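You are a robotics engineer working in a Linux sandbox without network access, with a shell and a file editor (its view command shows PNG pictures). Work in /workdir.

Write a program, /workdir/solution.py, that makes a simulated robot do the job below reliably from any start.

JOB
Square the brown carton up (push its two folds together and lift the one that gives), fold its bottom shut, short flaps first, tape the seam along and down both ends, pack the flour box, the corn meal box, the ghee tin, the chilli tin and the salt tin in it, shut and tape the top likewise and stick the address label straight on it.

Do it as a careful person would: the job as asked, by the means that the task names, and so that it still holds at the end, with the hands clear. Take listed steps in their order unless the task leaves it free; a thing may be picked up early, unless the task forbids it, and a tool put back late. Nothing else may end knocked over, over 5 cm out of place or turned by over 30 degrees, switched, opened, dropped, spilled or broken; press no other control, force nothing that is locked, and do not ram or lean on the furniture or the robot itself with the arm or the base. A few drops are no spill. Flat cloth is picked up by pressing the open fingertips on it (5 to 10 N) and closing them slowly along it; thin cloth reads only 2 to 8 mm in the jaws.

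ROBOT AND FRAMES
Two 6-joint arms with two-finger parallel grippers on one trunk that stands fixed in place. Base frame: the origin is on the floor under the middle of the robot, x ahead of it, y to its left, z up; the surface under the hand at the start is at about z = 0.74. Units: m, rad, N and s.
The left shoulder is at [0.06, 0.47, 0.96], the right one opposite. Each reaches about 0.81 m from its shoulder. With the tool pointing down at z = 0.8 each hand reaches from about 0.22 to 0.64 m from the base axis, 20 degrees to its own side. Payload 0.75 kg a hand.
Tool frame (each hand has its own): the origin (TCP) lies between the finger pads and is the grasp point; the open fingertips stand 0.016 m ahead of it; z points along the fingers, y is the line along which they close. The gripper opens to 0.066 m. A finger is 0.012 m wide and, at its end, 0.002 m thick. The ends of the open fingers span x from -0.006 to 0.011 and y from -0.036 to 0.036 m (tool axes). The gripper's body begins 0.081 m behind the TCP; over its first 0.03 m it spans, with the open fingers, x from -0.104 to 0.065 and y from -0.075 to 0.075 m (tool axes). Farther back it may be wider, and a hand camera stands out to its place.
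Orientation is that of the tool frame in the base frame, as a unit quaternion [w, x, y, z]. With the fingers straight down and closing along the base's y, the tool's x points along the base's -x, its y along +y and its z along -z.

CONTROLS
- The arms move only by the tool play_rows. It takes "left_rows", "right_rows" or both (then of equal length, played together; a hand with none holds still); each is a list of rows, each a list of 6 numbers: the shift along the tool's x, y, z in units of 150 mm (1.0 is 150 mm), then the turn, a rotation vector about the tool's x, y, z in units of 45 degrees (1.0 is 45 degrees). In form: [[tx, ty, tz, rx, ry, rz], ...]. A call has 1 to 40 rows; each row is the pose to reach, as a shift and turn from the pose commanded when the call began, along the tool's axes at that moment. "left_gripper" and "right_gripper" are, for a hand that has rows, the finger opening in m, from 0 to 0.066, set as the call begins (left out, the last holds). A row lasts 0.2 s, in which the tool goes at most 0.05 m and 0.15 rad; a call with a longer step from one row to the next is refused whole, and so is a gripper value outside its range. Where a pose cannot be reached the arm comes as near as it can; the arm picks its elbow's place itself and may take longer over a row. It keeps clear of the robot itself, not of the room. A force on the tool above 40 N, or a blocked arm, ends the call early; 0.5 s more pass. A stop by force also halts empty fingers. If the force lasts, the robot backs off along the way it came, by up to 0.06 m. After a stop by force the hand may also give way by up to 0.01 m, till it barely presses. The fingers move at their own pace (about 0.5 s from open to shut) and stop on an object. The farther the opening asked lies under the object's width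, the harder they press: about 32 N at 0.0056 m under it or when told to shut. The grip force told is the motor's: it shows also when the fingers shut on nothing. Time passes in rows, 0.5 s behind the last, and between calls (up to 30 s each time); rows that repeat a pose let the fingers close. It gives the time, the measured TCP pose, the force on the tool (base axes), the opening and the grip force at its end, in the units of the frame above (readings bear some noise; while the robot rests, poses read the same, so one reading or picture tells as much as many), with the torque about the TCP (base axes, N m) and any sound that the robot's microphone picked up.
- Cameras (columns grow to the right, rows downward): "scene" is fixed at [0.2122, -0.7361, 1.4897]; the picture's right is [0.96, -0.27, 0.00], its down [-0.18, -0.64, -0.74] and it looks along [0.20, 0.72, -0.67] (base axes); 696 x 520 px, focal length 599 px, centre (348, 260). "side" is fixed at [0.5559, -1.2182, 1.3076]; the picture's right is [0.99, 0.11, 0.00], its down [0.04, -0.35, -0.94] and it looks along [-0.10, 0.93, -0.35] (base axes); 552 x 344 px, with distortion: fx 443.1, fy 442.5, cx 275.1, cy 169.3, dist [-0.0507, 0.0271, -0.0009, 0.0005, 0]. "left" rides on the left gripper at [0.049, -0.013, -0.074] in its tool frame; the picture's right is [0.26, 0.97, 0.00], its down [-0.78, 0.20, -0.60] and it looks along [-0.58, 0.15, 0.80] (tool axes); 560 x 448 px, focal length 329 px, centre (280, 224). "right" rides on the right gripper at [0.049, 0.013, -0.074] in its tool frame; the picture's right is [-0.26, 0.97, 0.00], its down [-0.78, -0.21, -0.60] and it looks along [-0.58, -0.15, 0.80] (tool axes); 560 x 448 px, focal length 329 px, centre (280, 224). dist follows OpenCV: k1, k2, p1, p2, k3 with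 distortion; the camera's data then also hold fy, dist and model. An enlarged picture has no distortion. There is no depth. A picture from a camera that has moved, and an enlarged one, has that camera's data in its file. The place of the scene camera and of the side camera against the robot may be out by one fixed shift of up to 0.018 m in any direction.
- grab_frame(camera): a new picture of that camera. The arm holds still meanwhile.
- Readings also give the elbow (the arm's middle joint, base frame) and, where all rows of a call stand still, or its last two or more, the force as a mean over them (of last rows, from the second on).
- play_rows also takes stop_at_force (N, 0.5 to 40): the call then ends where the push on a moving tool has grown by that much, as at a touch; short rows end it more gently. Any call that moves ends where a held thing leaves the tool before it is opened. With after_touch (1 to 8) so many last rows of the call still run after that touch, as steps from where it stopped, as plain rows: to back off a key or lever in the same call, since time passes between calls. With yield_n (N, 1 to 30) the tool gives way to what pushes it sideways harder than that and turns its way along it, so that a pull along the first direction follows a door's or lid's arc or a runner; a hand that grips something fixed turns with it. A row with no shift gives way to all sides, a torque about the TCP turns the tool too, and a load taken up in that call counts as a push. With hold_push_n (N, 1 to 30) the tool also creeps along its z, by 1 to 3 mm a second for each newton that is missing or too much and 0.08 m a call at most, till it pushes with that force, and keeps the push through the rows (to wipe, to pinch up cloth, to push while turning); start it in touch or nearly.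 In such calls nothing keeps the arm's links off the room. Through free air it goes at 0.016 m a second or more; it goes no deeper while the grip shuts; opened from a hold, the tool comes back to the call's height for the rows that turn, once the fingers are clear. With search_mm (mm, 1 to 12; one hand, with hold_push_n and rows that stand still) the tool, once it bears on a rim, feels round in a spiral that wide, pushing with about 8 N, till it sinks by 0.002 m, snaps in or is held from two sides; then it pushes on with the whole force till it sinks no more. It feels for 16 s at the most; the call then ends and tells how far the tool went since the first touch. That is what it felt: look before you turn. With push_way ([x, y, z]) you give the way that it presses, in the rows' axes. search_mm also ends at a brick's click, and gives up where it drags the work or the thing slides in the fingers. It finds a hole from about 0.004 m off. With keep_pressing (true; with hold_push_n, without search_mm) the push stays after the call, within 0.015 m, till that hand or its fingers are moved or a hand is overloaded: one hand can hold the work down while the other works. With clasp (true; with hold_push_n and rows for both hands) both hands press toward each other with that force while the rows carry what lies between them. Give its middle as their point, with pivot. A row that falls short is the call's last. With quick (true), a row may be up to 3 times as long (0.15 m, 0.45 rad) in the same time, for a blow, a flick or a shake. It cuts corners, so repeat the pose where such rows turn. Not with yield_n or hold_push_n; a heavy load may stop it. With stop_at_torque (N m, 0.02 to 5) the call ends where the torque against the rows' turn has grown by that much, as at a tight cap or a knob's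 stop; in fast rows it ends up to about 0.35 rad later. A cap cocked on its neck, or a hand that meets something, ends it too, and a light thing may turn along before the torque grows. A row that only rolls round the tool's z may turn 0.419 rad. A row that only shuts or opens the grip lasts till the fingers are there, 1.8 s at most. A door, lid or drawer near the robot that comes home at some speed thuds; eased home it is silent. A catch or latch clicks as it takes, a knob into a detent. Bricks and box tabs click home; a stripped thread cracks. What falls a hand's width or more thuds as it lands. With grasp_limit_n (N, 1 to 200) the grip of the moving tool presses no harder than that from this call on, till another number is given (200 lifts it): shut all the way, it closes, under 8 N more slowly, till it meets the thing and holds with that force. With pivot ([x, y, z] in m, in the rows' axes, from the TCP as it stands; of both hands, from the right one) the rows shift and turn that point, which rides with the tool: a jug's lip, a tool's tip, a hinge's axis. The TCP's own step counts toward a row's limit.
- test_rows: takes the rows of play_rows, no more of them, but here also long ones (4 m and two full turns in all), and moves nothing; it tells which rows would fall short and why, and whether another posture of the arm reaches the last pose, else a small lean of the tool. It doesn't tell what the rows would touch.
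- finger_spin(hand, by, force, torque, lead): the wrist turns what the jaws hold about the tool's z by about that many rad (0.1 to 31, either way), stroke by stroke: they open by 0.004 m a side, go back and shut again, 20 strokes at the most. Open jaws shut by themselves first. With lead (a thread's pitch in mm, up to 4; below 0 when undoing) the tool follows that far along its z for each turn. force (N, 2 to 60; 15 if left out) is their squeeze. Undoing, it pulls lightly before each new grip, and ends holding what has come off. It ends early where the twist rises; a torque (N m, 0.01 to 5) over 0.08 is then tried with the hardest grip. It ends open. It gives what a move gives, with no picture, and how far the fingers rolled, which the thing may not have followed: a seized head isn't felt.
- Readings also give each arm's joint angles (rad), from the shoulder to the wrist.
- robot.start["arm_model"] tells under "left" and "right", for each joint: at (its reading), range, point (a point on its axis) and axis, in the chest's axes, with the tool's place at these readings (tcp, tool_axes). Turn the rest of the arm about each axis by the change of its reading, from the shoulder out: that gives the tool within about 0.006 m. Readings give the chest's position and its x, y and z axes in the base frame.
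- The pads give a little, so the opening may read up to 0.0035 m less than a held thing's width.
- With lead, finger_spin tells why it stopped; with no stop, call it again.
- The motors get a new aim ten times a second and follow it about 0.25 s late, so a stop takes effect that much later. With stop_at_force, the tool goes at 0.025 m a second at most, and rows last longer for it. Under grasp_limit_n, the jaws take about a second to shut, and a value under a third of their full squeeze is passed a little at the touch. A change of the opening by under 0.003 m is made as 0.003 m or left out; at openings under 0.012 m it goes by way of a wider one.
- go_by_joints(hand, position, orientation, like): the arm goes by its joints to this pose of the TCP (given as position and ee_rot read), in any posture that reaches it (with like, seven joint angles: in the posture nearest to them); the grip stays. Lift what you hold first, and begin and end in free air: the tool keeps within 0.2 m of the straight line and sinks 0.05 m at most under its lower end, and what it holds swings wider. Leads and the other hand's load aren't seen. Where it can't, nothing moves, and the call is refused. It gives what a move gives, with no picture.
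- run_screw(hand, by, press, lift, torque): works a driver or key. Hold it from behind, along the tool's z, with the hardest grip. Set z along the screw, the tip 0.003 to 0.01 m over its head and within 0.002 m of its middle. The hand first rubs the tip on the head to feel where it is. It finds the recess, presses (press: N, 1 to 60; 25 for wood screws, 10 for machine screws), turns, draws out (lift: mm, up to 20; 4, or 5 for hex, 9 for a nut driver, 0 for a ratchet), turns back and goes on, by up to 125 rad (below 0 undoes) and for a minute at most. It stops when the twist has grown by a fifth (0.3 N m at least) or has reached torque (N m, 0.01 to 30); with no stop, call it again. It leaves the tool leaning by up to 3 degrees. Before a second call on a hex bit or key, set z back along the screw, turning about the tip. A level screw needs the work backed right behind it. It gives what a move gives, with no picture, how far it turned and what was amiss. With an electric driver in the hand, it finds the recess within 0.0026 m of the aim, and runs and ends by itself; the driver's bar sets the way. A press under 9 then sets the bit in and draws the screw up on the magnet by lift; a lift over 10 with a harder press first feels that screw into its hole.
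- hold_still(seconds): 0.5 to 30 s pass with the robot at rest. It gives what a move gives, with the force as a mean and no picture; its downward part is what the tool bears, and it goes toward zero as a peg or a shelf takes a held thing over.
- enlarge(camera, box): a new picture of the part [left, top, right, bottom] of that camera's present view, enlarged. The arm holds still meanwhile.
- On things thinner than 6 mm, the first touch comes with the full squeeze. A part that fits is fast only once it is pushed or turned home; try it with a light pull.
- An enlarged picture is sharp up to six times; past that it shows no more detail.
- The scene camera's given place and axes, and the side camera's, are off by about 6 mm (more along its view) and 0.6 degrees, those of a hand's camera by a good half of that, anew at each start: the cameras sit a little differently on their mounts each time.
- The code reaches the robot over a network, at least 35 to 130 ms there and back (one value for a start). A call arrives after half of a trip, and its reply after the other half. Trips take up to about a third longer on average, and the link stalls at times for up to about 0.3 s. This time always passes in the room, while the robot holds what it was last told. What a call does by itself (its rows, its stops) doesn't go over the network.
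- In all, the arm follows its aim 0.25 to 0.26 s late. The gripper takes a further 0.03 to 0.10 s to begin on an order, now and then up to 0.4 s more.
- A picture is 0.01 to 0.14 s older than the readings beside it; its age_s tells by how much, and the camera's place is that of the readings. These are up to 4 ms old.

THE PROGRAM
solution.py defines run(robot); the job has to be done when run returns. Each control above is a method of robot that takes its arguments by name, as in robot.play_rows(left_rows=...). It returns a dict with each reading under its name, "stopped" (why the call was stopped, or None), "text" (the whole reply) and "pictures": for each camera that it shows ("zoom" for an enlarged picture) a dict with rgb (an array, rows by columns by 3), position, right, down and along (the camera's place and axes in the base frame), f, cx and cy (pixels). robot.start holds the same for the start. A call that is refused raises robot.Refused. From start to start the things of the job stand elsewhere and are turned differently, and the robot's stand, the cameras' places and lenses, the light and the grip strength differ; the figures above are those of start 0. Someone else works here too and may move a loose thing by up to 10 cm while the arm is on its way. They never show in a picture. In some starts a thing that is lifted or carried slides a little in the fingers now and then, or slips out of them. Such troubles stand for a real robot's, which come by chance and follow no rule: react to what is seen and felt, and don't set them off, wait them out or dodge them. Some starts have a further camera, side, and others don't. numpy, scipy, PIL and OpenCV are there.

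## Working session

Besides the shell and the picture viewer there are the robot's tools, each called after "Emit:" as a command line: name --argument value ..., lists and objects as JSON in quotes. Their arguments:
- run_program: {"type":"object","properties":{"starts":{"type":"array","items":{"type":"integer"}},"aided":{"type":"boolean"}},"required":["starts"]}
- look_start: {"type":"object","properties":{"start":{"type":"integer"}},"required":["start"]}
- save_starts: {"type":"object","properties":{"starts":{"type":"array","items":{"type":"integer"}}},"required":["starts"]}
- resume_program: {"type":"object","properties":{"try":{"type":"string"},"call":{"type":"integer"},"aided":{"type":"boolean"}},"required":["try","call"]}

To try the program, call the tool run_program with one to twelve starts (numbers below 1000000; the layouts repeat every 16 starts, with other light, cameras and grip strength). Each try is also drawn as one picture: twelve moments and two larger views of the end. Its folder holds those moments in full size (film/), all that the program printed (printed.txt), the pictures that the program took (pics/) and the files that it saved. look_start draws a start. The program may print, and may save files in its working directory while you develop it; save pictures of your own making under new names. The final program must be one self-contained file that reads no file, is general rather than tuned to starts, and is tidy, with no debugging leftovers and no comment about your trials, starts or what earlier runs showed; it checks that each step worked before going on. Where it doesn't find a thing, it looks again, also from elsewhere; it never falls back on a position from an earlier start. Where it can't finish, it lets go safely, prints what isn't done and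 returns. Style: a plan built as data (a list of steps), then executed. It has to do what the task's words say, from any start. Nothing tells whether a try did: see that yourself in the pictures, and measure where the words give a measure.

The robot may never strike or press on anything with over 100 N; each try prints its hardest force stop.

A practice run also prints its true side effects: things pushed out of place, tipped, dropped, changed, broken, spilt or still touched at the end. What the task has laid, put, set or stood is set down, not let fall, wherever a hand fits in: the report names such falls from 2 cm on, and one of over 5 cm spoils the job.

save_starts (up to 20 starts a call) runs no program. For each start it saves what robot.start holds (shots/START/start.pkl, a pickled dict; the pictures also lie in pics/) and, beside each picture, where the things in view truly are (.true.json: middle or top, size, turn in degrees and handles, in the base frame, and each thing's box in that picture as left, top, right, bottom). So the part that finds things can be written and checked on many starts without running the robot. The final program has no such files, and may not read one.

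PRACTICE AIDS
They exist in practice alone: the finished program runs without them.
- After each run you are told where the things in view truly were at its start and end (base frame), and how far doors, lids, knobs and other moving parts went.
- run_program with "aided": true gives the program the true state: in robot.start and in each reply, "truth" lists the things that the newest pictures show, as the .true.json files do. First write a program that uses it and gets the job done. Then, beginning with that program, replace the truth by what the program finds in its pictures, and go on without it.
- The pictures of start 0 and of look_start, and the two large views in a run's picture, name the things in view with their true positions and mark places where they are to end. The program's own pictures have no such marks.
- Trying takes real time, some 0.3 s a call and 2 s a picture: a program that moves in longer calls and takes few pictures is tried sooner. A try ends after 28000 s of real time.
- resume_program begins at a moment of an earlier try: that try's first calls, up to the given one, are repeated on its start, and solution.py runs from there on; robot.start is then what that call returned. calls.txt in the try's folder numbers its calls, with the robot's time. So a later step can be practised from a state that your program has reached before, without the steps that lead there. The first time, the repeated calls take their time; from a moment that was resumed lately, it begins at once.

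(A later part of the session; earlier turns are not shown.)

```bash
cd /workdir/dev; cat core.py dbg.py
```

```text
import math

import cv2
import numpy as np
from scipy.spatial.transform import Rotation

rad, deg = math.radians, math.degrees
X, Y, UP = np.eye(3)
TABLE = 0.74
TIP = 0.016


class Trouble(Exception):
    """A step did not work and cannot be mended."""


# ---------------------------------------------------------------- geometry

def unit(v):
    v = np.asarray(v, float)
    return v / np.linalg.norm(v)


def heading(angle):
    return np.array([math.cos(angle), math.sin(angle), 0.0])


def wrap(angle, period=2 * math.pi):
    return (angle + period / 2) % period - period / 2


def rotm(axis, angle):
    x, y, z = unit(axis)
    K = np.array([[0, -z, y], [z, 0, -x], [-y, x, 0]])
    return np.eye(3) + math.sin(angle) * K + (1 - math.cos(angle)) * K @ K


def rotvec(R):
    return Rotation.from_matrix(R).as_rotvec()


def pose(p, R=None):
    T = np.eye(4)
    T[:3, 3] = p
    if R is not None:
        T[:3, :3] = R
    return T


def level(p, yaw):
    return pose(p, rotm(UP, yaw))


def inv(T):
    return pose(-T[:3, :3].T @ T[:3, 3], T[:3, :3].T)


def at(T, p):
    return np.asarray(p, float) @ T[:3, :3].T + T[:3, 3]


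def axes(z, y=None, x=None):
    """The rotation with this z axis whose y (or x) axis lies nearest to the one given."""
    z = unit(z)
    if y is not None:
        y = unit(np.asarray(y, float) - z * np.dot(y, z))
        return np.column_stack([np.cross(y, z), y, z])
    x = unit(np.asarray(x, float) - z * np.dot(x, z))
    return np.column_stack([x, np.cross(z, x), z])


def slant(degrees, toward):
    """The direction that leans so far from straight down toward a level one."""
    return -UP * math.cos(rad(degrees)) + np.asarray(toward) * math.sin(rad(degrees))


def tip(p, R):
    """The tool pose whose fingertips stand at p."""
    return pose(np.asarray(p, float) - TIP * R[:, 2], R)


def shifted(T, d):
    return pose(T[:3, 3] + np.asarray(d, float), T[:3, :3])


def backed(T, d):
    return shifted(T, -d * T[:3, 2])


def swung(T, point, axis, angle):
    R = rotm(axis, angle)
    return pose(point + R @ (T[:3, 3] - point), R @ T[:3, :3])


def blend(A, B, s):
    turn = Rotation.from_rotvec(s * rotvec(A[:3, :3].T @ B[:3, :3])).as_matrix()
    return pose(A[:3, 3] + s * (B[:3, 3] - A[:3, 3]), A[:3, :3] @ turn)


def apart(A, B):
    return np.linalg.norm(A[:3, 3] - B[:3, 3]), np.linalg.norm(rotvec(A[:3, :3].T @ B[:3, :3]))


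# ---------------------------------------------------------------- the arms

JOINTS = [0, 1, 3, 4, 5, 6]
STIFFNESS = np.array([65.0, 300, 300, 30, 80, 13])


class Arm:
    """One arm: its kinematics, its readings, where it is meant to be (aim) and what it was told (cmd)."""

    def __init__(self, name, start):
        model, chest = start["arm_model"][name], np.array(start["chest position"])
        self.name = name
        self.side = 1 if name == "left" else -1
        self.zero = np.array(model["at"])[JOINTS]
        self.limits = np.array(model["range"])[JOINTS]
        self.points = np.array(model["point"])[JOINTS] + chest
        self.axes = np.array([unit(model["axis"][i]) for i in JOINTS])
        R = np.array(model["tool_axes"]).T
        self.home = pose(np.array(model["tcp"]) + chest, axes(R[:, 2], y=R[:, 1]))
        self.park = pose([0.33, 0.33 * self.side, 1.03], axes(-UP, y=Y))
        self.q_park = self.ik(self.park, [0.5, -0.1, 1.8, 0, 1.4, 0.5])[0]
        self.hold(None)
        self.read(start)
        self.rebase(self.T)

    def read(self, reply):
        n = self.name
        w, x, y, z = reply[n + "_ee_rot"]
        self.T = pose(reply[n + "_position"], Rotation.from_quat([x, y, z, w]).as_matrix())
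        self.q = np.array(reply[n + "_joint angles"])[JOINTS]
        self.force = np.array(reply[n + "_contact_force"])
        self.gap = reply[n + "_finger_gap"]

    def hold(self, weight, middle=(0, 0, 0), contact=(0, 0, TIP)):
        """Note what the hand carries: its weight (N), its middle and the point that it pushes with (tool frame)."""
        self.burden, self.contact = (weight or 0.0, np.array(middle, float)), np.array(contact, float)

    def rebase(self, T):
        self.aim, self.cmd = T.copy(), T.copy()
        self.q_aim = self.ik(T, self.q)[0]
        self.slack, self.push, self.trim = np.zeros(6), np.zeros(3), np.zeros(3)

    @property
    def tips(self):
        return at(self.T, [0, 0, TIP])

    @property
    def lag(self):
        """How far the fingertips are short of their aim."""
        return at(self.aim, [0, 0, TIP]) - self.tips

    def fk(self, q):
        R, t = np.eye(3), np.zeros(3)
        points, lines = np.empty((6, 3)), np.empty((6, 3))
        for i in range(6):
            points[i], lines[i] = R @ self.points[i] + t, R @ self.axes[i]
            R = R @ rotm(self.axes[i], q[i] - self.zero[i])
            t = points[i] - R @ self.points[i]
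        return pose(t, R) @ self.home, points, lines

    def ik(self, T, q, rounds=40):
        q = np.array(q, float)
        for _ in range(rounds):
            F, points, lines = self.fk(q)
            e = np.r_[T[:3, 3] - F[:3, 3], 0.2 * rotvec(T[:3, :3] @ F[:3, :3].T)]
            if np.linalg.norm(e) < 1e-4:
                break
            J = np.vstack([np.cross(lines, F[:3, 3] - points).T, 0.2 * lines.T])
            d = J.T @ np.linalg.solve(J @ J.T + 1e-4 * np.eye(6), e)
            q = np.clip(q + d * min(1, 0.4 / np.abs(d).max()), self.limits[:, 0], self.limits[:, 1])
        return q, np.linalg.norm(e)

    def postures(self, T):
        """The joint angles, elbow up, that reach T."""
        found = []
        for roll in (-2.2, -0.7, 0.7, 2.2):
            for bend in (-1.0, 1.0):
                for spin in (-1.6, 1.6):
                    q, miss = self.ik(T, [0.6, 0.3, 1.5, roll, bend, spin], 25)
                    if miss < 3e-4 and all(np.abs(q - other).max() > 0.1 for other in found):
                        found.append(q)
        return found

    def room(self, q, poses):
        """How far (rad) the joints stay from their limits and from a stretched wrist along poses; -1 if out of reach."""
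        least, T = 1.0, self.fk(q)[0]
        for goal in poses:
            d, a = apart(T, goal)
            n = max(1, math.ceil(max(d / 0.04, a / 0.15)))
            for i in range(n):
                nxt, miss = self.ik(blend(T, goal, (i + 1) / n), q, 12)
                if miss > 3e-4 or np.abs(nxt - q).max() > 0.7:
                    return -1.0
                q = nxt
                least = min(least, (q - self.limits[:, 0]).min(), (self.limits[:, 1] - q).min(), abs(q[4]))
            T = goal
        return least

    def give(self, way):
        """How far (m) the fingertips yield along way for each newton along it."""
        F, points, lines = self.fk(self.q_aim)
        return float(((np.cross(lines, at(F, self.contact) - points) @ way) ** 2 / STIFFNESS).sum())

    def advance(self, T, push):
        """Aim at T with this push at the fingertips; returns the pose to command, which leads by the joints' give."""
        q, _ = self.ik(shifted(T, self.trim), self.q_aim)
        F, points, lines = self.fk(q)
        lever = np.cross(lines[1], points[4] - points[1])[2]
        low = np.array([-0.003, min(0.068 * lever, -0.008), -0.016, -0.003, -0.004, -0.004])
        high = np.array([0.003, 0.010 * lever, 0.0, 0.003, 0.004, 0.004])
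        give = np.cross(lines, at(F, self.contact) - points) / STIFFNESS[:, None]
        sag = np.cross(lines, at(F, self.burden[1]) - points)[:, 2] * self.burden[0] / STIFFNESS
        self.slack = np.clip(self.slack + 3 * (q - self.q_aim) + 4 * give @ (push - self.push), low, high)
        G = self.fk(q + self.slack + sag + give @ push)[0]
        self.aim, self.q_aim, self.push = T, q, push
        return pose(T[:3, 3] + self.trim + G[:3, 3] - F[:3, 3], G[:3, :3] @ F[:3, :3].T @ T[:3, :3])


class Bot:
    """Moves both arms through absolute poses."""

    def __init__(self, robot):
        self.robot = robot
        self.last = robot.start
        self.L, self.R = Arm("left", robot.start), Arm("right", robot.start)
        self.arms = (self.L, self.R)

    def took(self, reply):
        self.last = reply
        for arm in self.arms:
            arm.read(reply)
        return reply

    def swing(self, arm, T, like=None):
        """Go to T by the joints, in the posture nearest to the one given."""
        q = [float(v) for v in (arm.q if like is None else like)]
        x, y, z, w = (float(v) for v in Rotation.from_matrix(T[:3, :3]).as_quat())
        self.took(self.robot.go_by_joints(hand=arm.name, position=T[:3, 3].tolist(), orientation=[w, x, y, z],
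                                          like=q[:2] + [0.0] + q[2:]))
        arm.rebase(arm.T if self.last["stopped"] else T)

    def ready(self, arm, poses):
        """Take the arm through free air to the first of poses, in a posture from which it can follow the others."""
        arm.trim = np.zeros(3)
        if arm.room(arm.q_aim, poses) > 0.12:
            self.move({arm: poses[0]}, step=0.04, turn=0.13)
            return
        scored = [(min(arm.room(q, poses), 0.3) - 0.01 * np.abs(q - arm.q).sum(), tuple(q)) for q in arm.postures(poses[0])]
        scored = [q for score, q in sorted(scored, reverse=True) if score > -0.5]
        for via in (None, arm.park):
            if via is not None and scored:
                self.swing(arm, via, arm.q_park)
            for q in scored:
                try:
                    return self.swing(arm, poses[0], q)
                except self.robot.Refused:
                    continue
        raise Trouble(f"the {arm.name} arm cannot reach its work")

    def settle(self, *arms):
        """Make up, in the moves that follow, for how far these hands rest from their aims in free air."""
        for arm in arms:
            arm.trim = np.clip(arm.trim + arm.lag, -0.02, 0.02)

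    def move(self, ways, grips=None, pushes=None, step=0.03, turn=0.11, rest=0, **options):
        """Take each arm in ways through its poses, together. Returns why it was stopped, or None."""
        grips, pushes = grips or {}, pushes or {}
        ways = {arm: [w] if isinstance(w, np.ndarray) else list(w) for arm, w in ways.items()}
        for arm in list(grips) + list(pushes):
            ways.setdefault(arm, [arm.aim])
        legs = max(len(w) for w in ways.values())
        ways = {arm: [arm.aim] + w + [w[-1]] * (legs - len(w)) for arm, w in ways.items()}
        aims = {arm: [] for arm in ways}
        for i in range(legs):
            spans = [apart(w[i], w[i + 1]) for w in ways.values()]
            n = max(1, *(math.ceil(max(d / step, a / turn)) for d, a in spans))
            for arm, w in ways.items():
                aims[arm] += [blend(w[i], w[i + 1], (j + 1) / n) for j in range(n)]
        cmds = {}
        for arm, poses in aims.items():
            first, last = arm.push, np.asarray(pushes.get(arm, np.zeros(3)), float)
            cmds[arm] = [arm.cmd] + [arm.advance(T, first + (last - first) * (j + 1) / len(poses)) for j, T in enumerate(poses)]
        rows = {arm: [] for arm in ways}
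        for i in range(len(next(iter(aims.values())))):
            spans = [apart(c[i], c[i + 1]) for c in cmds.values()]
            n = max(1, *(math.ceil(max(d / min(0.048, step + 0.008), a / 0.145)) for d, a in spans))
            for arm, c in cmds.items():
                rows[arm] += [blend(c[i], c[i + 1], (j + 1) / n) for j in range(n)]
        for arm in rows:
            rows[arm] += rows[arm][-1:] * rest
        for i in range(0, len(next(iter(rows.values()))), 40):
            call = dict(options)
            for arm, poses in rows.items():
                steps = [inv(arm.cmd) @ T for T in poses[i:i + 40]]
                call[arm.name + "_rows"] = [np.r_[D[:3, 3] / 0.15, rotvec(D[:3, :3]) / (math.pi / 4)].tolist() for D in steps]
                arm.cmd = poses[i:i + 40][-1]
                if i == 0 and arm in grips:
                    call[arm.name + "_gripper"] = float(grips[arm])
            if self.took(self.robot.play_rows(**call))["stopped"]:
                for arm in rows:
                    arm.rebase(arm.T)
                break
        return self.last["stopped"]


# ---------------------------------------------------------------- development aids
import builtins, traceback, pickle, json, time
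np.set_printoptions(precision=4, suppress=True, linewidth=200)
_logf = []
def print(*a, **k):
    if not _logf: _logf.append(open("log.txt", "w"))
    builtins.print(*a, file=_logf[0], flush=True)
def mm(v):
    return np.round(np.asarray(v) * 1000).astype(int).tolist()
def truth(b):
    return {t["name"]: t for t in b.last.get("truth", [])}
def state(b, tag=""):
    T = truth(b); out = []
    for n, t in T.items():
        if n == "brown carton": out.append(f"C{mm(t['centre'])} y{t['yaw']:.0f} t{t['tilt']}")
        elif "carton" in n and "now" in t:
            w = n.split()[2:]
            if w[0] == "back" and w[1] == "wall": continue
            out.append((w[0][0].upper() + ("" if w[1] == "wall" else w[1][0])) + f"={t['now']:.0f}")
        elif "tape" in n and "gun" not in n: out.append(str(t))
    print("   ", tag, " ".join(sorted(out)))
    return T
def wall(b):
    T = truth(b); w = [T[n]["now"] for n in ("brown carton left wall", "brown carton right wall") if n in T]
    return w[0] if w else None
def brief(b, tag="", arms="LR"):
    s = tag
    for a in [getattr(b, c) for c in arms]:
        s += f" {a.name[0].upper()} tip={mm(a.tips)} lag={mm(a.lag)} F={np.round(a.force).astype(int).tolist()} g={a.gap*1000:.1f}"
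    print(s.replace(", ", ","), b.last.get("stopped") or "")
    for k in b.last:
        if k not in ("stopped","text","clock","truth","pictures","chest position","chest axes","arm_model","heard") and not k.startswith(("left_","right_","stop")) and "joints allow" not in k and "times" not in k:
            print("  NOTE", k, b.last[k])
def ok(a, Ts, q=None):
    q = a.q if q is None else q
    bad = []
    for i, T in enumerate([Ts] if isinstance(Ts, np.ndarray) else Ts):
        q, e = a.ik(T, q)
        if e > 1e-3: bad.append((i, round(e, 3)))
    if bad: print("UNREACH", a.name, bad, np.round(q, 2))
    return q
FIXED = {}
def dproj(P, p):
    d = np.asarray(p) - P["position"]
    return np.stack([P["cx"] + P["f"] * (d @ P["right"]) / (d @ P["along"]), P["cy"] + P["f"] * (d @ P["down"]) / (d @ P["along"])], -1)
def snap(b, cam, p=None, r=0.2):
    if p is None: return b.robot.grab_frame(camera=cam)["pictures"][cam]
    if cam not in FIXED:
        FIXED[cam] = b.robot.start.get("pictures", {}).get(cam) or b.robot.grab_frame(camera=cam)["pictures"][cam]
    P = FIXED[cam]
    u = dproj(P, p); k = P["f"] * r / ((np.asarray(p) - P["position"]) @ P["along"])
    H, W = P["rgb"].shape[:2]
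    return b.robot.enlarge(camera=cam, box=[int(v) for v in (max(0,u[0] - k * W / H), max(0,u[1] - k), min(W,u[0] + k * W / H), min(H,u[1] + k))])["pictures"]["zoom"]
def both(b, p, r=0.2):
    snap(b, "scene", p, r); snap(b, "side", p, r)
def sync(b):
    for a in b.arms: b.swing(a, a.T.copy())
def tframe(b):
    c = truth(b)["brown carton"]; o = np.array(c["centre"]); o[2] = TABLE
    ex = heading(rad(c["yaw"]))
    return o, ex, np.cross(UP, ex)
def run(robot):
    if "arm_model" not in robot.start:
        robot.start["arm_model"] = ARM_MODEL
    b = Bot(robot)
    b.memo = {}
    import glob
    if globals().get("RESUME"):
        f = open(glob.glob(f"/workdir/runs/{RESUME:03d}_*/states.pkl")[0], "rb"); S = []
        while True:
            try: S.append(pickle.load(f))
            except EOFError: break
        c, arms, b.memo = min(S, key=lambda s: abs(s[0] - robot.start["clock"]))
        print("resumed at", c, robot.start["clock"])
        for a, d in zip(b.arms, arms): a.__dict__.update(d); a.read(robot.start)
    out = open("states.pkl", "wb")
    def keep(fn):
        def g(*a, **k):
            r = fn(*a, **k)
            pickle.dump((b.last["clock"], [x.__dict__ for x in b.arms], b.memo), out); out.flush()
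            return r
        return g
    b.move, b.swing = keep(b.move), keep(b.swing)
    took = b.took
    def took2(r):
        if r.get("heard"): print("      heard", r["heard"], r["clock"])
        if r.get("stopped"): print("      STOPPED", r["stopped"][:90], r["clock"])
        return took(r)
    b.took = took2
    try:
        main(b)
    except Exception:
        print(traceback.format_exc()); builtins.print("EXC", traceback.format_exc()[-300:])
ARM_MODEL = {'left': {'at': [0.33563, -0.41207, 0.0, 1.99997, -0.00122, 1.56748, 0.33441], 'range': [[-3.05433, 3.05433], [-1.81514, 1.22173], [0.0, 0.0], [0.03491, 3.10669], [-3.05433, 3.05433], [-1.8326, 2.19911], [-3.05433, 3.05433]], 'point': [[0.06, 0.47, -0.048], [0.06, 0.47, 0.0], [0.06, 0.47, 0.0], [-0.0019, 0.4916, 0.2987], [0.1869, 0.4257, 0.2953], [0.2813, 0.3928, 0.2936], [0.28, 0.3934, 0.1889]], 'axis': [[0.0, 0.0, -1.0], [0.3294, 0.9442, 0.0], [0.0, 0.0, 0.0], [0.3294, 0.9442, 0.0], [-0.9441, 0.3293, 0.0172], [0.3294, 0.9442, 0.0012], [0.0128, -0.0057, 0.9999]], 'slides': [False, False, False, False, False, False, False], 'tcp': [0.2788, 0.3939, 0.0939], 'tool_axes': [[-0.9999, 0.0005, 0.012], [0.0006, 1.0, 0.0057], [-0.012, 0.0057, -0.9999]]}, 'right': {'at': [1.16867, 0.96377, 0.0, 0.3927, 0.00157, 1.80415, 1.16501], 'range': [[-3.05433, 3.05433], [-1.81514, 1.22173], [0.0, 0.0], [0.03491, 3.10669], [-3.05433, 3.05433], [-1.8326, 2.19911], [-3.05433, 3.05433]], 'point': [[0.06, -0.47, -0.0481], [0.06, -0.47, 0.0], [0.06, -0.47, 0.0], [0.1697, -0.212, 0.1222], [0.2462, -0.0322, 0.1647], [0.2845, 0.0578, 0.186], [0.2836, 0.056, 0.0813]], 'axis': [[0.0, 0.0, 1.0], [-0.9202, 0.3914, 0.0], [0.0, 0.0, 0.0], [-0.9202, 0.3914, 0.0], [0.3825, 0.8992, 0.2126], [-0.9203, 0.3911, 0.0015], [-0.0088, -0.0169, -0.9998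]], 'slides': [False, False, False, False, False, False, False], 'tcp': [0.2828, 0.0544, -0.0137], 'tool_axes': [[-1.0, -0.003, 0.0081], [-0.0032, 0.9999, -0.0169], [-0.008, -0.0169, -0.9998]]}}
CAM = {"left": pose([0.049, -0.013, -0.074], axes([-0.58, 0.15, 0.80], x=[0.26, 0.97, 0])),
       "right": pose([0.049, 0.013, -0.074], axes([-0.58, -0.15, 0.80], x=[-0.26, 0.97, 0]))}
def look_pose(name, eye, target, down):
    z = unit(np.array(target, float) - eye)
    return pose(eye, axes(z, y=down)) @ inv(CAM[name])
```

```bash
cd /workdir/dev; cat s1.py s2.py s3.py
```

```text
def rep(b, tag, o):
    L, R = b.L, b.R
    c = truth(b).get("brown carton")
    print(tag, "th", wall(b), "C", c and (mm(c["centre"]), c["yaw"], c["tilt"]), "tips", mm(L.tips - o), mm(R.tips - o), "lag", mm(L.lag), mm(R.lag), "F", round(np.linalg.norm(L.force)), round(np.linalg.norm(R.force)), b.last["stopped"] or "")

def open_up(b):
    o, ex, ey = tframe(b); L, R = b.L, b.R
    left = lambda d, z=0.003, t=14: tip(o + (-0.110 + d) * ex + z * UP, axes(slant(t, ex), x=-ex))
    right = lambda d, z=0.003, t=24: tip(o + (0.260 - d) * ex + z * UP, axes(slant(t, -ex), x=ex))
    b.move({L: [left(-0.012, 0.09), left(-0.012, 0.04)], R: [right(-0.012, 0.09), right(-0.012, 0.04)]}, grips={L: 0.04, R: 0.04})
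    b.move({L: left(-0.012), R: right(-0.012)}, step=0.015)
    b.move({L: left(0), R: right(0)}, pushes={L: 5 * ex, R: -5 * ex - 2 * UP}, step=0.008)
    z = 0.012
    for f in (9, 11, 13, 15, 18):
        d = (o + 0.26 * ex - R.tips) @ ex
        z += np.clip(0.024 - (R.tips[2] - TABLE), 0, 0.012)
        b.move({L: left(0), R: right(d, z)}, pushes={L: f * ex, R: -f * ex}, step=0.008); rep(b, f"f{f}", o)
        if wall(b) > 6: break
    else:
        return False
    adv = lambda th: 0.15 * (1 - math.cos(rad(min(th, 90)))) * np.interp(th, [25, 60], [0, 1]) * 0.95
    arc = lambda th: right(0.15 * (1 - math.cos(rad(th))) + 0.002 - adv(th), 0.15 * math.sin(rad(th)) - np.interp(th, [25, 90], [0.004, 0.020]), np.interp(th, [25, 70], [24, 36]))
    for ths, f in (([25], 10), ([35, 45], 5), ([58, 70, 80, 92], 4)):
        b.move({L: [left(adv(th), np.interp(th, [25, 35, 88], [0.004, 0.008, 0.016]), np.interp(th, [35, 88], [14, 48])) for th in ths], R: [arc(th) for th in ths]}, pushes={L: f * ex, R: -f * ex}, step=0.01); rep(b, f"to{ths[-1]}", o)
    w = 0.05
    def straddle(p, u, t):
        """lower fingertip at p, the other one along u from it"""
        u = unit(u); z = slant(t, -ex)
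        return tip(p + w / 2 * u, axes(z - u * (z @ u), y=u))
    def corner(th):
        a = rad(th); d = math.cos(a) * ex + math.sin(a) * UP
        E = o + (0.105 + adv(90)) * ex + 0.0036 * UP + 0.15 * d + 0.0036 * (math.sin(a) * ex + UP) + 0.004 * UP
        t = np.interp(th, [100, 150], [36, 15])
        u = math.sin(rad(t)) * UP - math.cos(rad(t)) * ex
        return straddle(E - w * math.sin(rad(t)) / math.sin(a) * d, u, t), d
    p = at(R.aim, [0, 0, TIP]) + 0.02 * ey
    print("y axis", R.aim[:3, 1], ey)
    sgn = np.sign(R.aim[:3, 1] @ -ey)
    fix = (lambda T: T) if sgn > 0 else (lambda T: T @ pose([0, 0, 0], rotm(UP, math.pi)))
    b.move({R: [fix(straddle(p, u, 36)) for u in (-ey + 0.3 * UP + 0.05 * ex, -ey + 1.0 * UP, -0.5 * ey + 0.75 * UP - 0.5 * ex, 0.68 * UP - 0.75 * ex)]}, grips={R: w}, pushes={R: -4 * ex}, step=0.008, turn=0.08); rep(b, "rolled", o)
    o2 = o + 0.02 * ey
    cor = lambda th: shifted(fix(corner(th)[0]), 0.02 * ey)
    b.move({R: cor(94)}, pushes={R: -4 * ex - 8 * UP}, rest=1); rep(b, "press", o)
    b.move({L: [shifted(L.aim, -0.03 * ex + 0.04 * UP), shifted(L.aim, -0.14 * ex + 0.2 * UP)]}); rep(b, "left off", o)
    if wall(b) < 80: return False
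    top = 137
    b.move({R: [cor(th) for th in np.linspace(94, top, 6)]}, pushes={R: -3 * corner(top)[1] - 4 * UP}, step=0.008); rep(b, f"top{top}", o)
    b.took(b.robot.hold_still(seconds=8))
    b.move({R: [cor(th) for th in np.linspace(top, 94, 6)]}, pushes={R: -3 * UP}, step=0.008); rep(b, "back", o)
    b.move({R: [shifted(R.aim, 0.04 * ex + 0.012 * UP), shifted(R.aim, 0.07 * ex + 0.07 * UP)]}, step=0.012); rep(b, "free", o)
    return True

def clasp_turn(b, c, u, goal, goal_u, angle, lift, swing=-25, spot=(0, 0.02), tilt=32):
    """c: middle between the short walls; u: level axis toward the left wall; turn about u by angle"""
    L, R = b.L, b.R
    def hands(C, d):
        out = {}
        for arm in b.arms:
            s = arm.side
            T = tip([0, s * (0.112 + d), 0], axes(slant(90 - tilt, -s * Y), x=-UP))
            out[arm] = C @ shifted(swung(T, np.zeros(3), Y, rad(swing)), [spot[0], 0, spot[1]])
        return out
    def frame(p, v, a):
        return pose(p, np.column_stack([np.cross(v, UP), v, UP]) @ rotm(Y, a))
    C0 = frame(c, u, 0)
    path = [frame(c + (goal - c) * s + (lift - (c + (goal - c) * s)[2]) * k * UP, unit(u + (goal_u - u) * s), angle * s) for s, k in ((0, 0.5), (0.15, 0.85), (0.35, 1), (0.6, 1), (0.85, 1), (1, 0.7), (1, 0))]
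    far = hands(C0, 0.035)
    for arm in b.arms: b.ready(arm, [shifted(far[arm], 0.12 * UP), far[arm]] + [hands(C, 0)[arm] for C in path])
    b.move(far, grips={L: 0.042, R: 0.042}); rep(b, "beside", c)
    P = {L: -6 * u, R: 6 * u}
    b.move(hands(C0, 0.0), pushes=P, step=0.01); rep(b, "clasp", c)
    b.move({arm: [hands(C, 0.0)[arm] for C in path[:4]] for arm in b.arms}, pushes=P, step=0.015, turn=0.08); rep(b, "half", c)
    both(b, c + 0.08 * UP, 0.25)
    P = {L: -6 * goal_u, R: 6 * goal_u}
    b.move({arm: [hands(C, 0.0)[arm] for C in path[4:]] for arm in b.arms}, pushes=P, step=0.012, turn=0.08); rep(b, "down", c)
    b.move(hands(path[-1], 0.015), step=0.006); rep(b, "loose", c)
    far = hands(path[-1], 0.05)
    b.move({arm: [far[arm], shifted(far[arm], 0.08 * UP + arm.side * 0.03 * goal_u)] for arm in b.arms}); rep(b, "off", c)

def true_box(b):
    t = truth(b)["brown carton inside"]
    return np.array([t["top"][0], t["top"][1], TABLE]), rad(t["yaw"])
def box_frame(b, near):
    c, yaw = true_box(b)
    return level(c, near + wrap(yaw - near, math.pi))
def carry(b, B, goal, rim):
    """B: x along the seam; the left hand takes the long flap on its -y side"""
    L = b.L
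    H = tip([0, -0.077, rim + 0.077 - 0.03], axes(slant(35, -X), y=-Y))
    path = [shifted(blend(B, goal, s), 0.012 * UP) @ H for s in (0, 0.25, 0.5, 0.75, 1)]
    over = shifted(B @ H, 0.06 * UP)
    b.ready(L, [over, B @ H] + path)
    b.move({L: B @ H}, grips={L: 0.05}, step=0.02)
    b.move({}, grips={L: 0}, rest=3); brief(b, "pinch", "L"); state(b)
    b.move({L: path}, step=0.02); brief(b, "carried", "L"); state(b)
    b.move({L: goal @ H}, step=0.01)
    b.move({}, grips={L: 0.03}, rest=2)
    b.move({L: shifted(goal @ H, 0.06 * UP)}); state(b, "set")
def fold_long(b, B, rim):
    def flap(arm, a, r, t, off=0.005):
        s = -arm.side; a = rad(a)
        d = math.cos(a) * UP - s * math.sin(a) * Y; n = math.sin(a) * UP + s * math.cos(a) * Y
        return B @ tip(rim * UP + s * 0.075 * Y + r * d + off * n, axes(slant(t, -s * Y), x=s * Y))
    R_ = lambda a: np.interp(a, [0, 30, 90], [0.064, 0.064, 0.05])
    for arm in b.arms: b.ready(arm, [shifted(flap(arm, 0, 0.06, 50, 0.035), 0.05 * UP)] + [flap(arm, a, R_(a), 50) for a in (0, 45, 90)])
    b.move({arm: flap(arm, 0, 0.064, 50, 0.03) for arm in b.arms}, grips={b.L: 0.05, b.R: 0.05})
    f = {arm: 0.0 for arm in b.arms}
    for a, more in ((0, 1), (8, 4), (16, 1), (25, 0), (35, 0), (48, 0), (62, 0), (76, 0), (90, 0)):
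        n = {arm: B[:3, :3] @ (arm.side * math.cos(rad(a)) * Y - math.sin(rad(a)) * UP) for arm in b.arms}
        b.move({arm: flap(arm, a, R_(a), 50) for arm in b.arms}, pushes={arm: (f[arm] + more) * n[arm] for arm in b.arms}, step=0.012)
        for arm in b.arms: f[arm] = np.clip(f[arm] + more + 0.8 * (arm.lag @ n[arm]) / arm.give(n[arm]), 0, 14)
        brief(b, f"{a} f={f[b.L]:.1f} {f[b.R]:.1f}"); state(b)
    b.move({}, pushes={arm: -8 * UP for arm in b.arms}, rest=3); brief(b); state(b, "90")
    both(b, at(B, rim * UP), 0.18)
    b.move({arm: [flap(arm, 60, 0.05, 50), flap(arm, 30, 0.06, 50, 0.02), shifted(flap(arm, 0, 0.06, 50, 0.035), 0.05 * UP)] for arm in b.arms}, step=0.02); state(b, "off")
ROLLER = np.array([0.141, -0.050, 0.0])
def gun_at(B, s, z, phi):
    phi = rad(phi)
    x = -math.cos(phi) * UP - math.sin(phi) * X
    y = -math.cos(phi) * X + math.sin(phi) * UP
    R = np.column_stack([x, y, np.cross(x, y)])
    return B @ pose(np.array([s, 0, z]) - R @ ROLLER, R)
def grip_on_gun(be, x):
    return tip([x, -0.0167, -0.026], axes(slant(be, X), y=-Y))
def gun_in_hand(b, H):
    T = truth(b).get("red tape gun")
    if T is None: print("   gun unseen"); return
    G = b.R.T @ inv(H)
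    d = G[:3, :3].T @ (np.array(T["centre"]) - G[:3, 3]); e = G[:3, :3].T @ (np.array(T["handles"][0]) - at(G, [-0.0937, -0.0167, 0]))
    print("   gun off: centre", mm(d), "handle", mm(e), "tilt", T["tilt"], "expected", round(deg(math.acos(G[2, 2]))), "gap", b.R.gap)
def take_gun(b, G, then):
    R = b.R
    T = G @ grip_on_gun(30, -0.040)
    b.ready(R, [shifted(T, 0.2 * UP), backed(T, 0.05), T])
    b.move({R: backed(T, 0.05)}, grips={R: 0.05}); b.move({R: T}, step=0.01); brief(b, "at", "R")
    b.move({}, grips={R: 0}, rest=5); brief(b, "shut", "R"); gun_in_hand(b, grip_on_gun(30, -0.040))
    true_grip(b)
    hold_gun(R, grip_on_gun(46, -0.038))
    b.move({R: shifted(T, 0.28 * UP)}); brief(b, "lift", "R"); true_grip(b)
    print("room", R.room(R.q_aim, then))

def true_grip(b):
    """tool pose in the gun's frame, from the truth"""
    T = truth(b)["red tape gun"]; Ti = inv(b.R.T)
    c, h = at(Ti, T["centre"]), at(Ti, T["handles"][0])
    d = unit(c - h); y = -Y
    x = unit(d - y * (d @ y)); lean = math.asin(d @ y) - math.atan2(0.0167, 0.0937)
    R = np.column_stack([x, y, np.cross(x, y)]) @ rotm(UP, lean)
    H = inv(pose(c, R))
    print("   grip: tips", mm(at(H, [0, 0, TIP])), "beta", round(deg(math.asin(H[0, 2])), 1), "lean", round(deg(lean), 1), "gap", b.R.gap)
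    return H

def hold_gun(R, H):
    R.hold(4.0, at(inv(H), [0.025, 0, -0.004]), at(inv(H), ROLLER))
def frames(b, tag):
    T = truth(b); c = T.get("brown carton"); i = T.get("brown carton inside")
    print(tag, c and (mm(c["centre"]), c["yaw"], c["tilt"]), i and (mm(i["top"]), i["yaw"]), "L", mm(b.L.lag), "R", mm(b.R.lag), "gap", b.L.gap, b.R.gap)
def state(b, tag=""):
    T = truth(b); out = []
    for n, t in T.items():
        if n == "brown carton": out.append(f"C{mm(t['centre'])} y{t['yaw']:.0f} t{t['tilt']}")
        elif "top flap" in n: out.append(n.split()[2][0].upper() + f"t={t['now']:.0f}")
    print("   ", tag, " ".join(sorted(out)))
def splay(b, B, rim, upto):
    def flap(arm, a, r, t, off=0.004):
        s = -arm.side; a = rad(a)
        d = math.cos(a) * UP + s * math.sin(a) * Y; n = math.sin(a) * UP - s * math.cos(a) * Y
        return B @ tip(rim * UP + s * 0.075 * Y + r * d + off * n, axes(slant(t, -s * Y), x=s * Y))
    t = 38
    off = lambda a: 0.004 + max(0, 0.017 * math.tan(rad(t - a)))
    for arm in b.arms: b.ready(arm, [shifted(flap(arm, 0, 0.06, t, 0.03), 0.06 * UP)] + [flap(arm, a, 0.06, t) for a in (0, 45, 90)])
    b.move({arm: flap(arm, 0, 0.06, t, 0.028) for arm in b.arms}, grips={b.L: 0.05, b.R: 0.05})
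    f = {arm: 0.0 for arm in b.arms}
    for a, more in ((0, 1), (8, 3), (16, 1), (25, 0), (35, 0), (48, 0), (62, 0), (76, 0), (90, 0), (105, 0)):
        if a > upto: break
        n = {arm: B[:3, :3] @ (-arm.side * math.cos(rad(max(a, t))) * Y - math.sin(rad(max(a, t))) * UP) for arm in b.arms}
        b.move({arm: flap(arm, a, 0.06, t, off(a)) for arm in b.arms}, pushes={arm: (f[arm] + more) * n[arm] for arm in b.arms}, step=0.012)
        for arm in b.arms: f[arm] = np.clip(f[arm] + more + 0.8 * (arm.lag @ n[arm]) / arm.give(n[arm]), 0, 14)
        print(f"{a} f={f[b.L]:.1f} {f[b.R]:.1f}", mm(b.L.lag), mm(b.R.lag)); state(b)
    both(b, at(B, rim * UP), 0.2)
    b.move({arm: [flap(arm, 60, 0.06, t), flap(arm, 30, 0.06, t, 0.02), shifted(flap(arm, 20, 0.06, t, 0.02), 0.08 * UP)] for arm in b.arms}, step=0.02); state(b, "off")
def follow(b, stages, pose_of, normal_of, most=14):
    f = {arm: 0.0 for arm in b.arms}
    for a, more in stages:
        n = {arm: normal_of(arm, a) for arm in b.arms}
        b.move({arm: pose_of(arm, a) for arm in b.arms}, pushes={arm: (f[arm] + more) * n[arm] for arm in b.arms}, step=0.012)
        if b.last["stopped"]: break
        for arm in b.arms: f[arm] = np.clip(f[arm] + more + 0.8 * (arm.lag @ n[arm]) / arm.give(n[arm]), 0, most)
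        print(f"{a} f={f[b.L]:.1f} {f[b.R]:.1f}", mm(b.L.lag), mm(b.R.lag), end=""); state(b)
def short_top(b, B, rim, upto):
    def flap(arm, a, off=0.005):
        s = arm.side; r = np.interp(a, [0, 90], [0.062, 0.045]); t = rad(a)
        d = math.cos(t) * UP - s * math.sin(t) * X; n = math.sin(t) * UP + s * math.cos(t) * X
        z = slant(np.interp(a, [0, 120], [30, 15]), -X) if s > 0 else unit(slant(20, -Y) + 0.1 * X)
        return B @ tip(rim * UP + s * 0.105 * X + r * d + off * n - 0.01 * Y, axes(z, x=Y if s < 0 else -Y))
    normal = lambda arm, a: B[:3, :3] @ (-arm.side * math.cos(rad(a)) * X - math.sin(rad(a)) * UP)
    for arm in b.arms: b.ready(arm, [shifted(flap(arm, 0, 0.03), 0.06 * UP)] + [flap(arm, a) for a in (0, 45, 90, 125)])
    b.move({arm: flap(arm, 0, 0.025) for arm in b.arms}, grips={b.L: 0, b.R: 0})
    follow(b, [(a, m) for a, m in ((0, 1), (8, 3), (16, 1), (25, 0), (35, 0), (48, 0), (62, 0), (76, 0), (90, 0), (102, 0), (114, 0), (125, 0)) if a <= upto], flap, normal)
    both(b, at(B, rim * UP), 0.2)
    b.move({arm: [flap(arm, 80), flap(arm, 50, 0.015), shifted(flap(arm, 40, 0.02), 0.08 * UP)] for arm in b.arms}, step=0.02); state(b, "off")
def long_top(b, B, rim):
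    def flap(arm, a, off=0.005):
        s = -arm.side; t = rad(a); r = np.interp(a, [30, 90], [0.062, 0.05])
        lean = np.interp(a, [-12, 20, 70], [0, 20, 28])
        if a > 0:
            p = rim * UP + s * 0.075 * Y + r * (math.cos(t) * UP - s * math.sin(t) * Y) + off * (math.sin(t) * UP + s * math.cos(t) * Y)
        else:
            p = (rim + 0.077 * math.cos(t) - 0.016) * UP + s * (0.075 - 0.077 * math.sin(t) + off + 0.003) * Y
        return B @ tip(p - s * 0.032 * X, axes(slant(lean, -s * Y), x=s * Y))
    normal = lambda arm, a: B[:3, :3] @ (arm.side * math.cos(rad(max(a, 0))) * Y - math.sin(rad(max(a, 0))) * UP)
    for arm in b.arms: b.ready(arm, [shifted(flap(arm, -50, 0.025), 0.06 * UP)] + [flap(arm, a) for a in (-50, 0, 45, 90)])
    b.move({arm: flap(arm, -50, 0.025) for arm in b.arms}, grips={b.L: 0.066, b.R: 0.066})
    follow(b, ((-50, 0), (-36, 1), (-22, 1), (-8, 1), (4, 0), (16, 0), (28, 0), (40, 0), (52, 0), (64, 0), (77, 0), (90, 0), (90, 0)), flap, normal)
    both(b, at(B, rim * UP), 0.18)
    b.move({arm: [flap(arm, 60), flap(arm, 30, 0.02), shifted(flap(arm, 20, 0.035), 0.05 * UP)] for arm in b.arms}, step=0.02); state(b, "off")
def true_box(b):
    T = truth(b); g = lambda n: T.get("brown carton" + n)
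    if g(""): yaw = rad(g("")["yaw"])
    else:
        a = next(g(n)["axis"] for n in (" back top flap", " front top flap", " back bottom flap", " front bottom flap") if g(n)); yaw = math.atan2(a[1], a[0])
    for p, q in ((" left wall", " right wall"), ("", " back wall")):
        if g(p) and g(q):
            c = (np.array(g(p)["centre"]) + g(q)["centre"]) / 2; c[2] = TABLE
            return c, yaw
    for p, q in ((" left top flap", " right top flap"), (" front top flap", " back top flap"), (" left bottom flap", " right bottom flap"), (" front bottom flap", " back bottom flap")):
        if g(p) and g(q):
            c = (np.array(g(p)["pivot"]) + g(q)["pivot"]) / 2; c[2] = TABLE
            return c, yaw
    t = g(" inside"); return np.array([t["top"][0], t["top"][1], TABLE]), yaw
```

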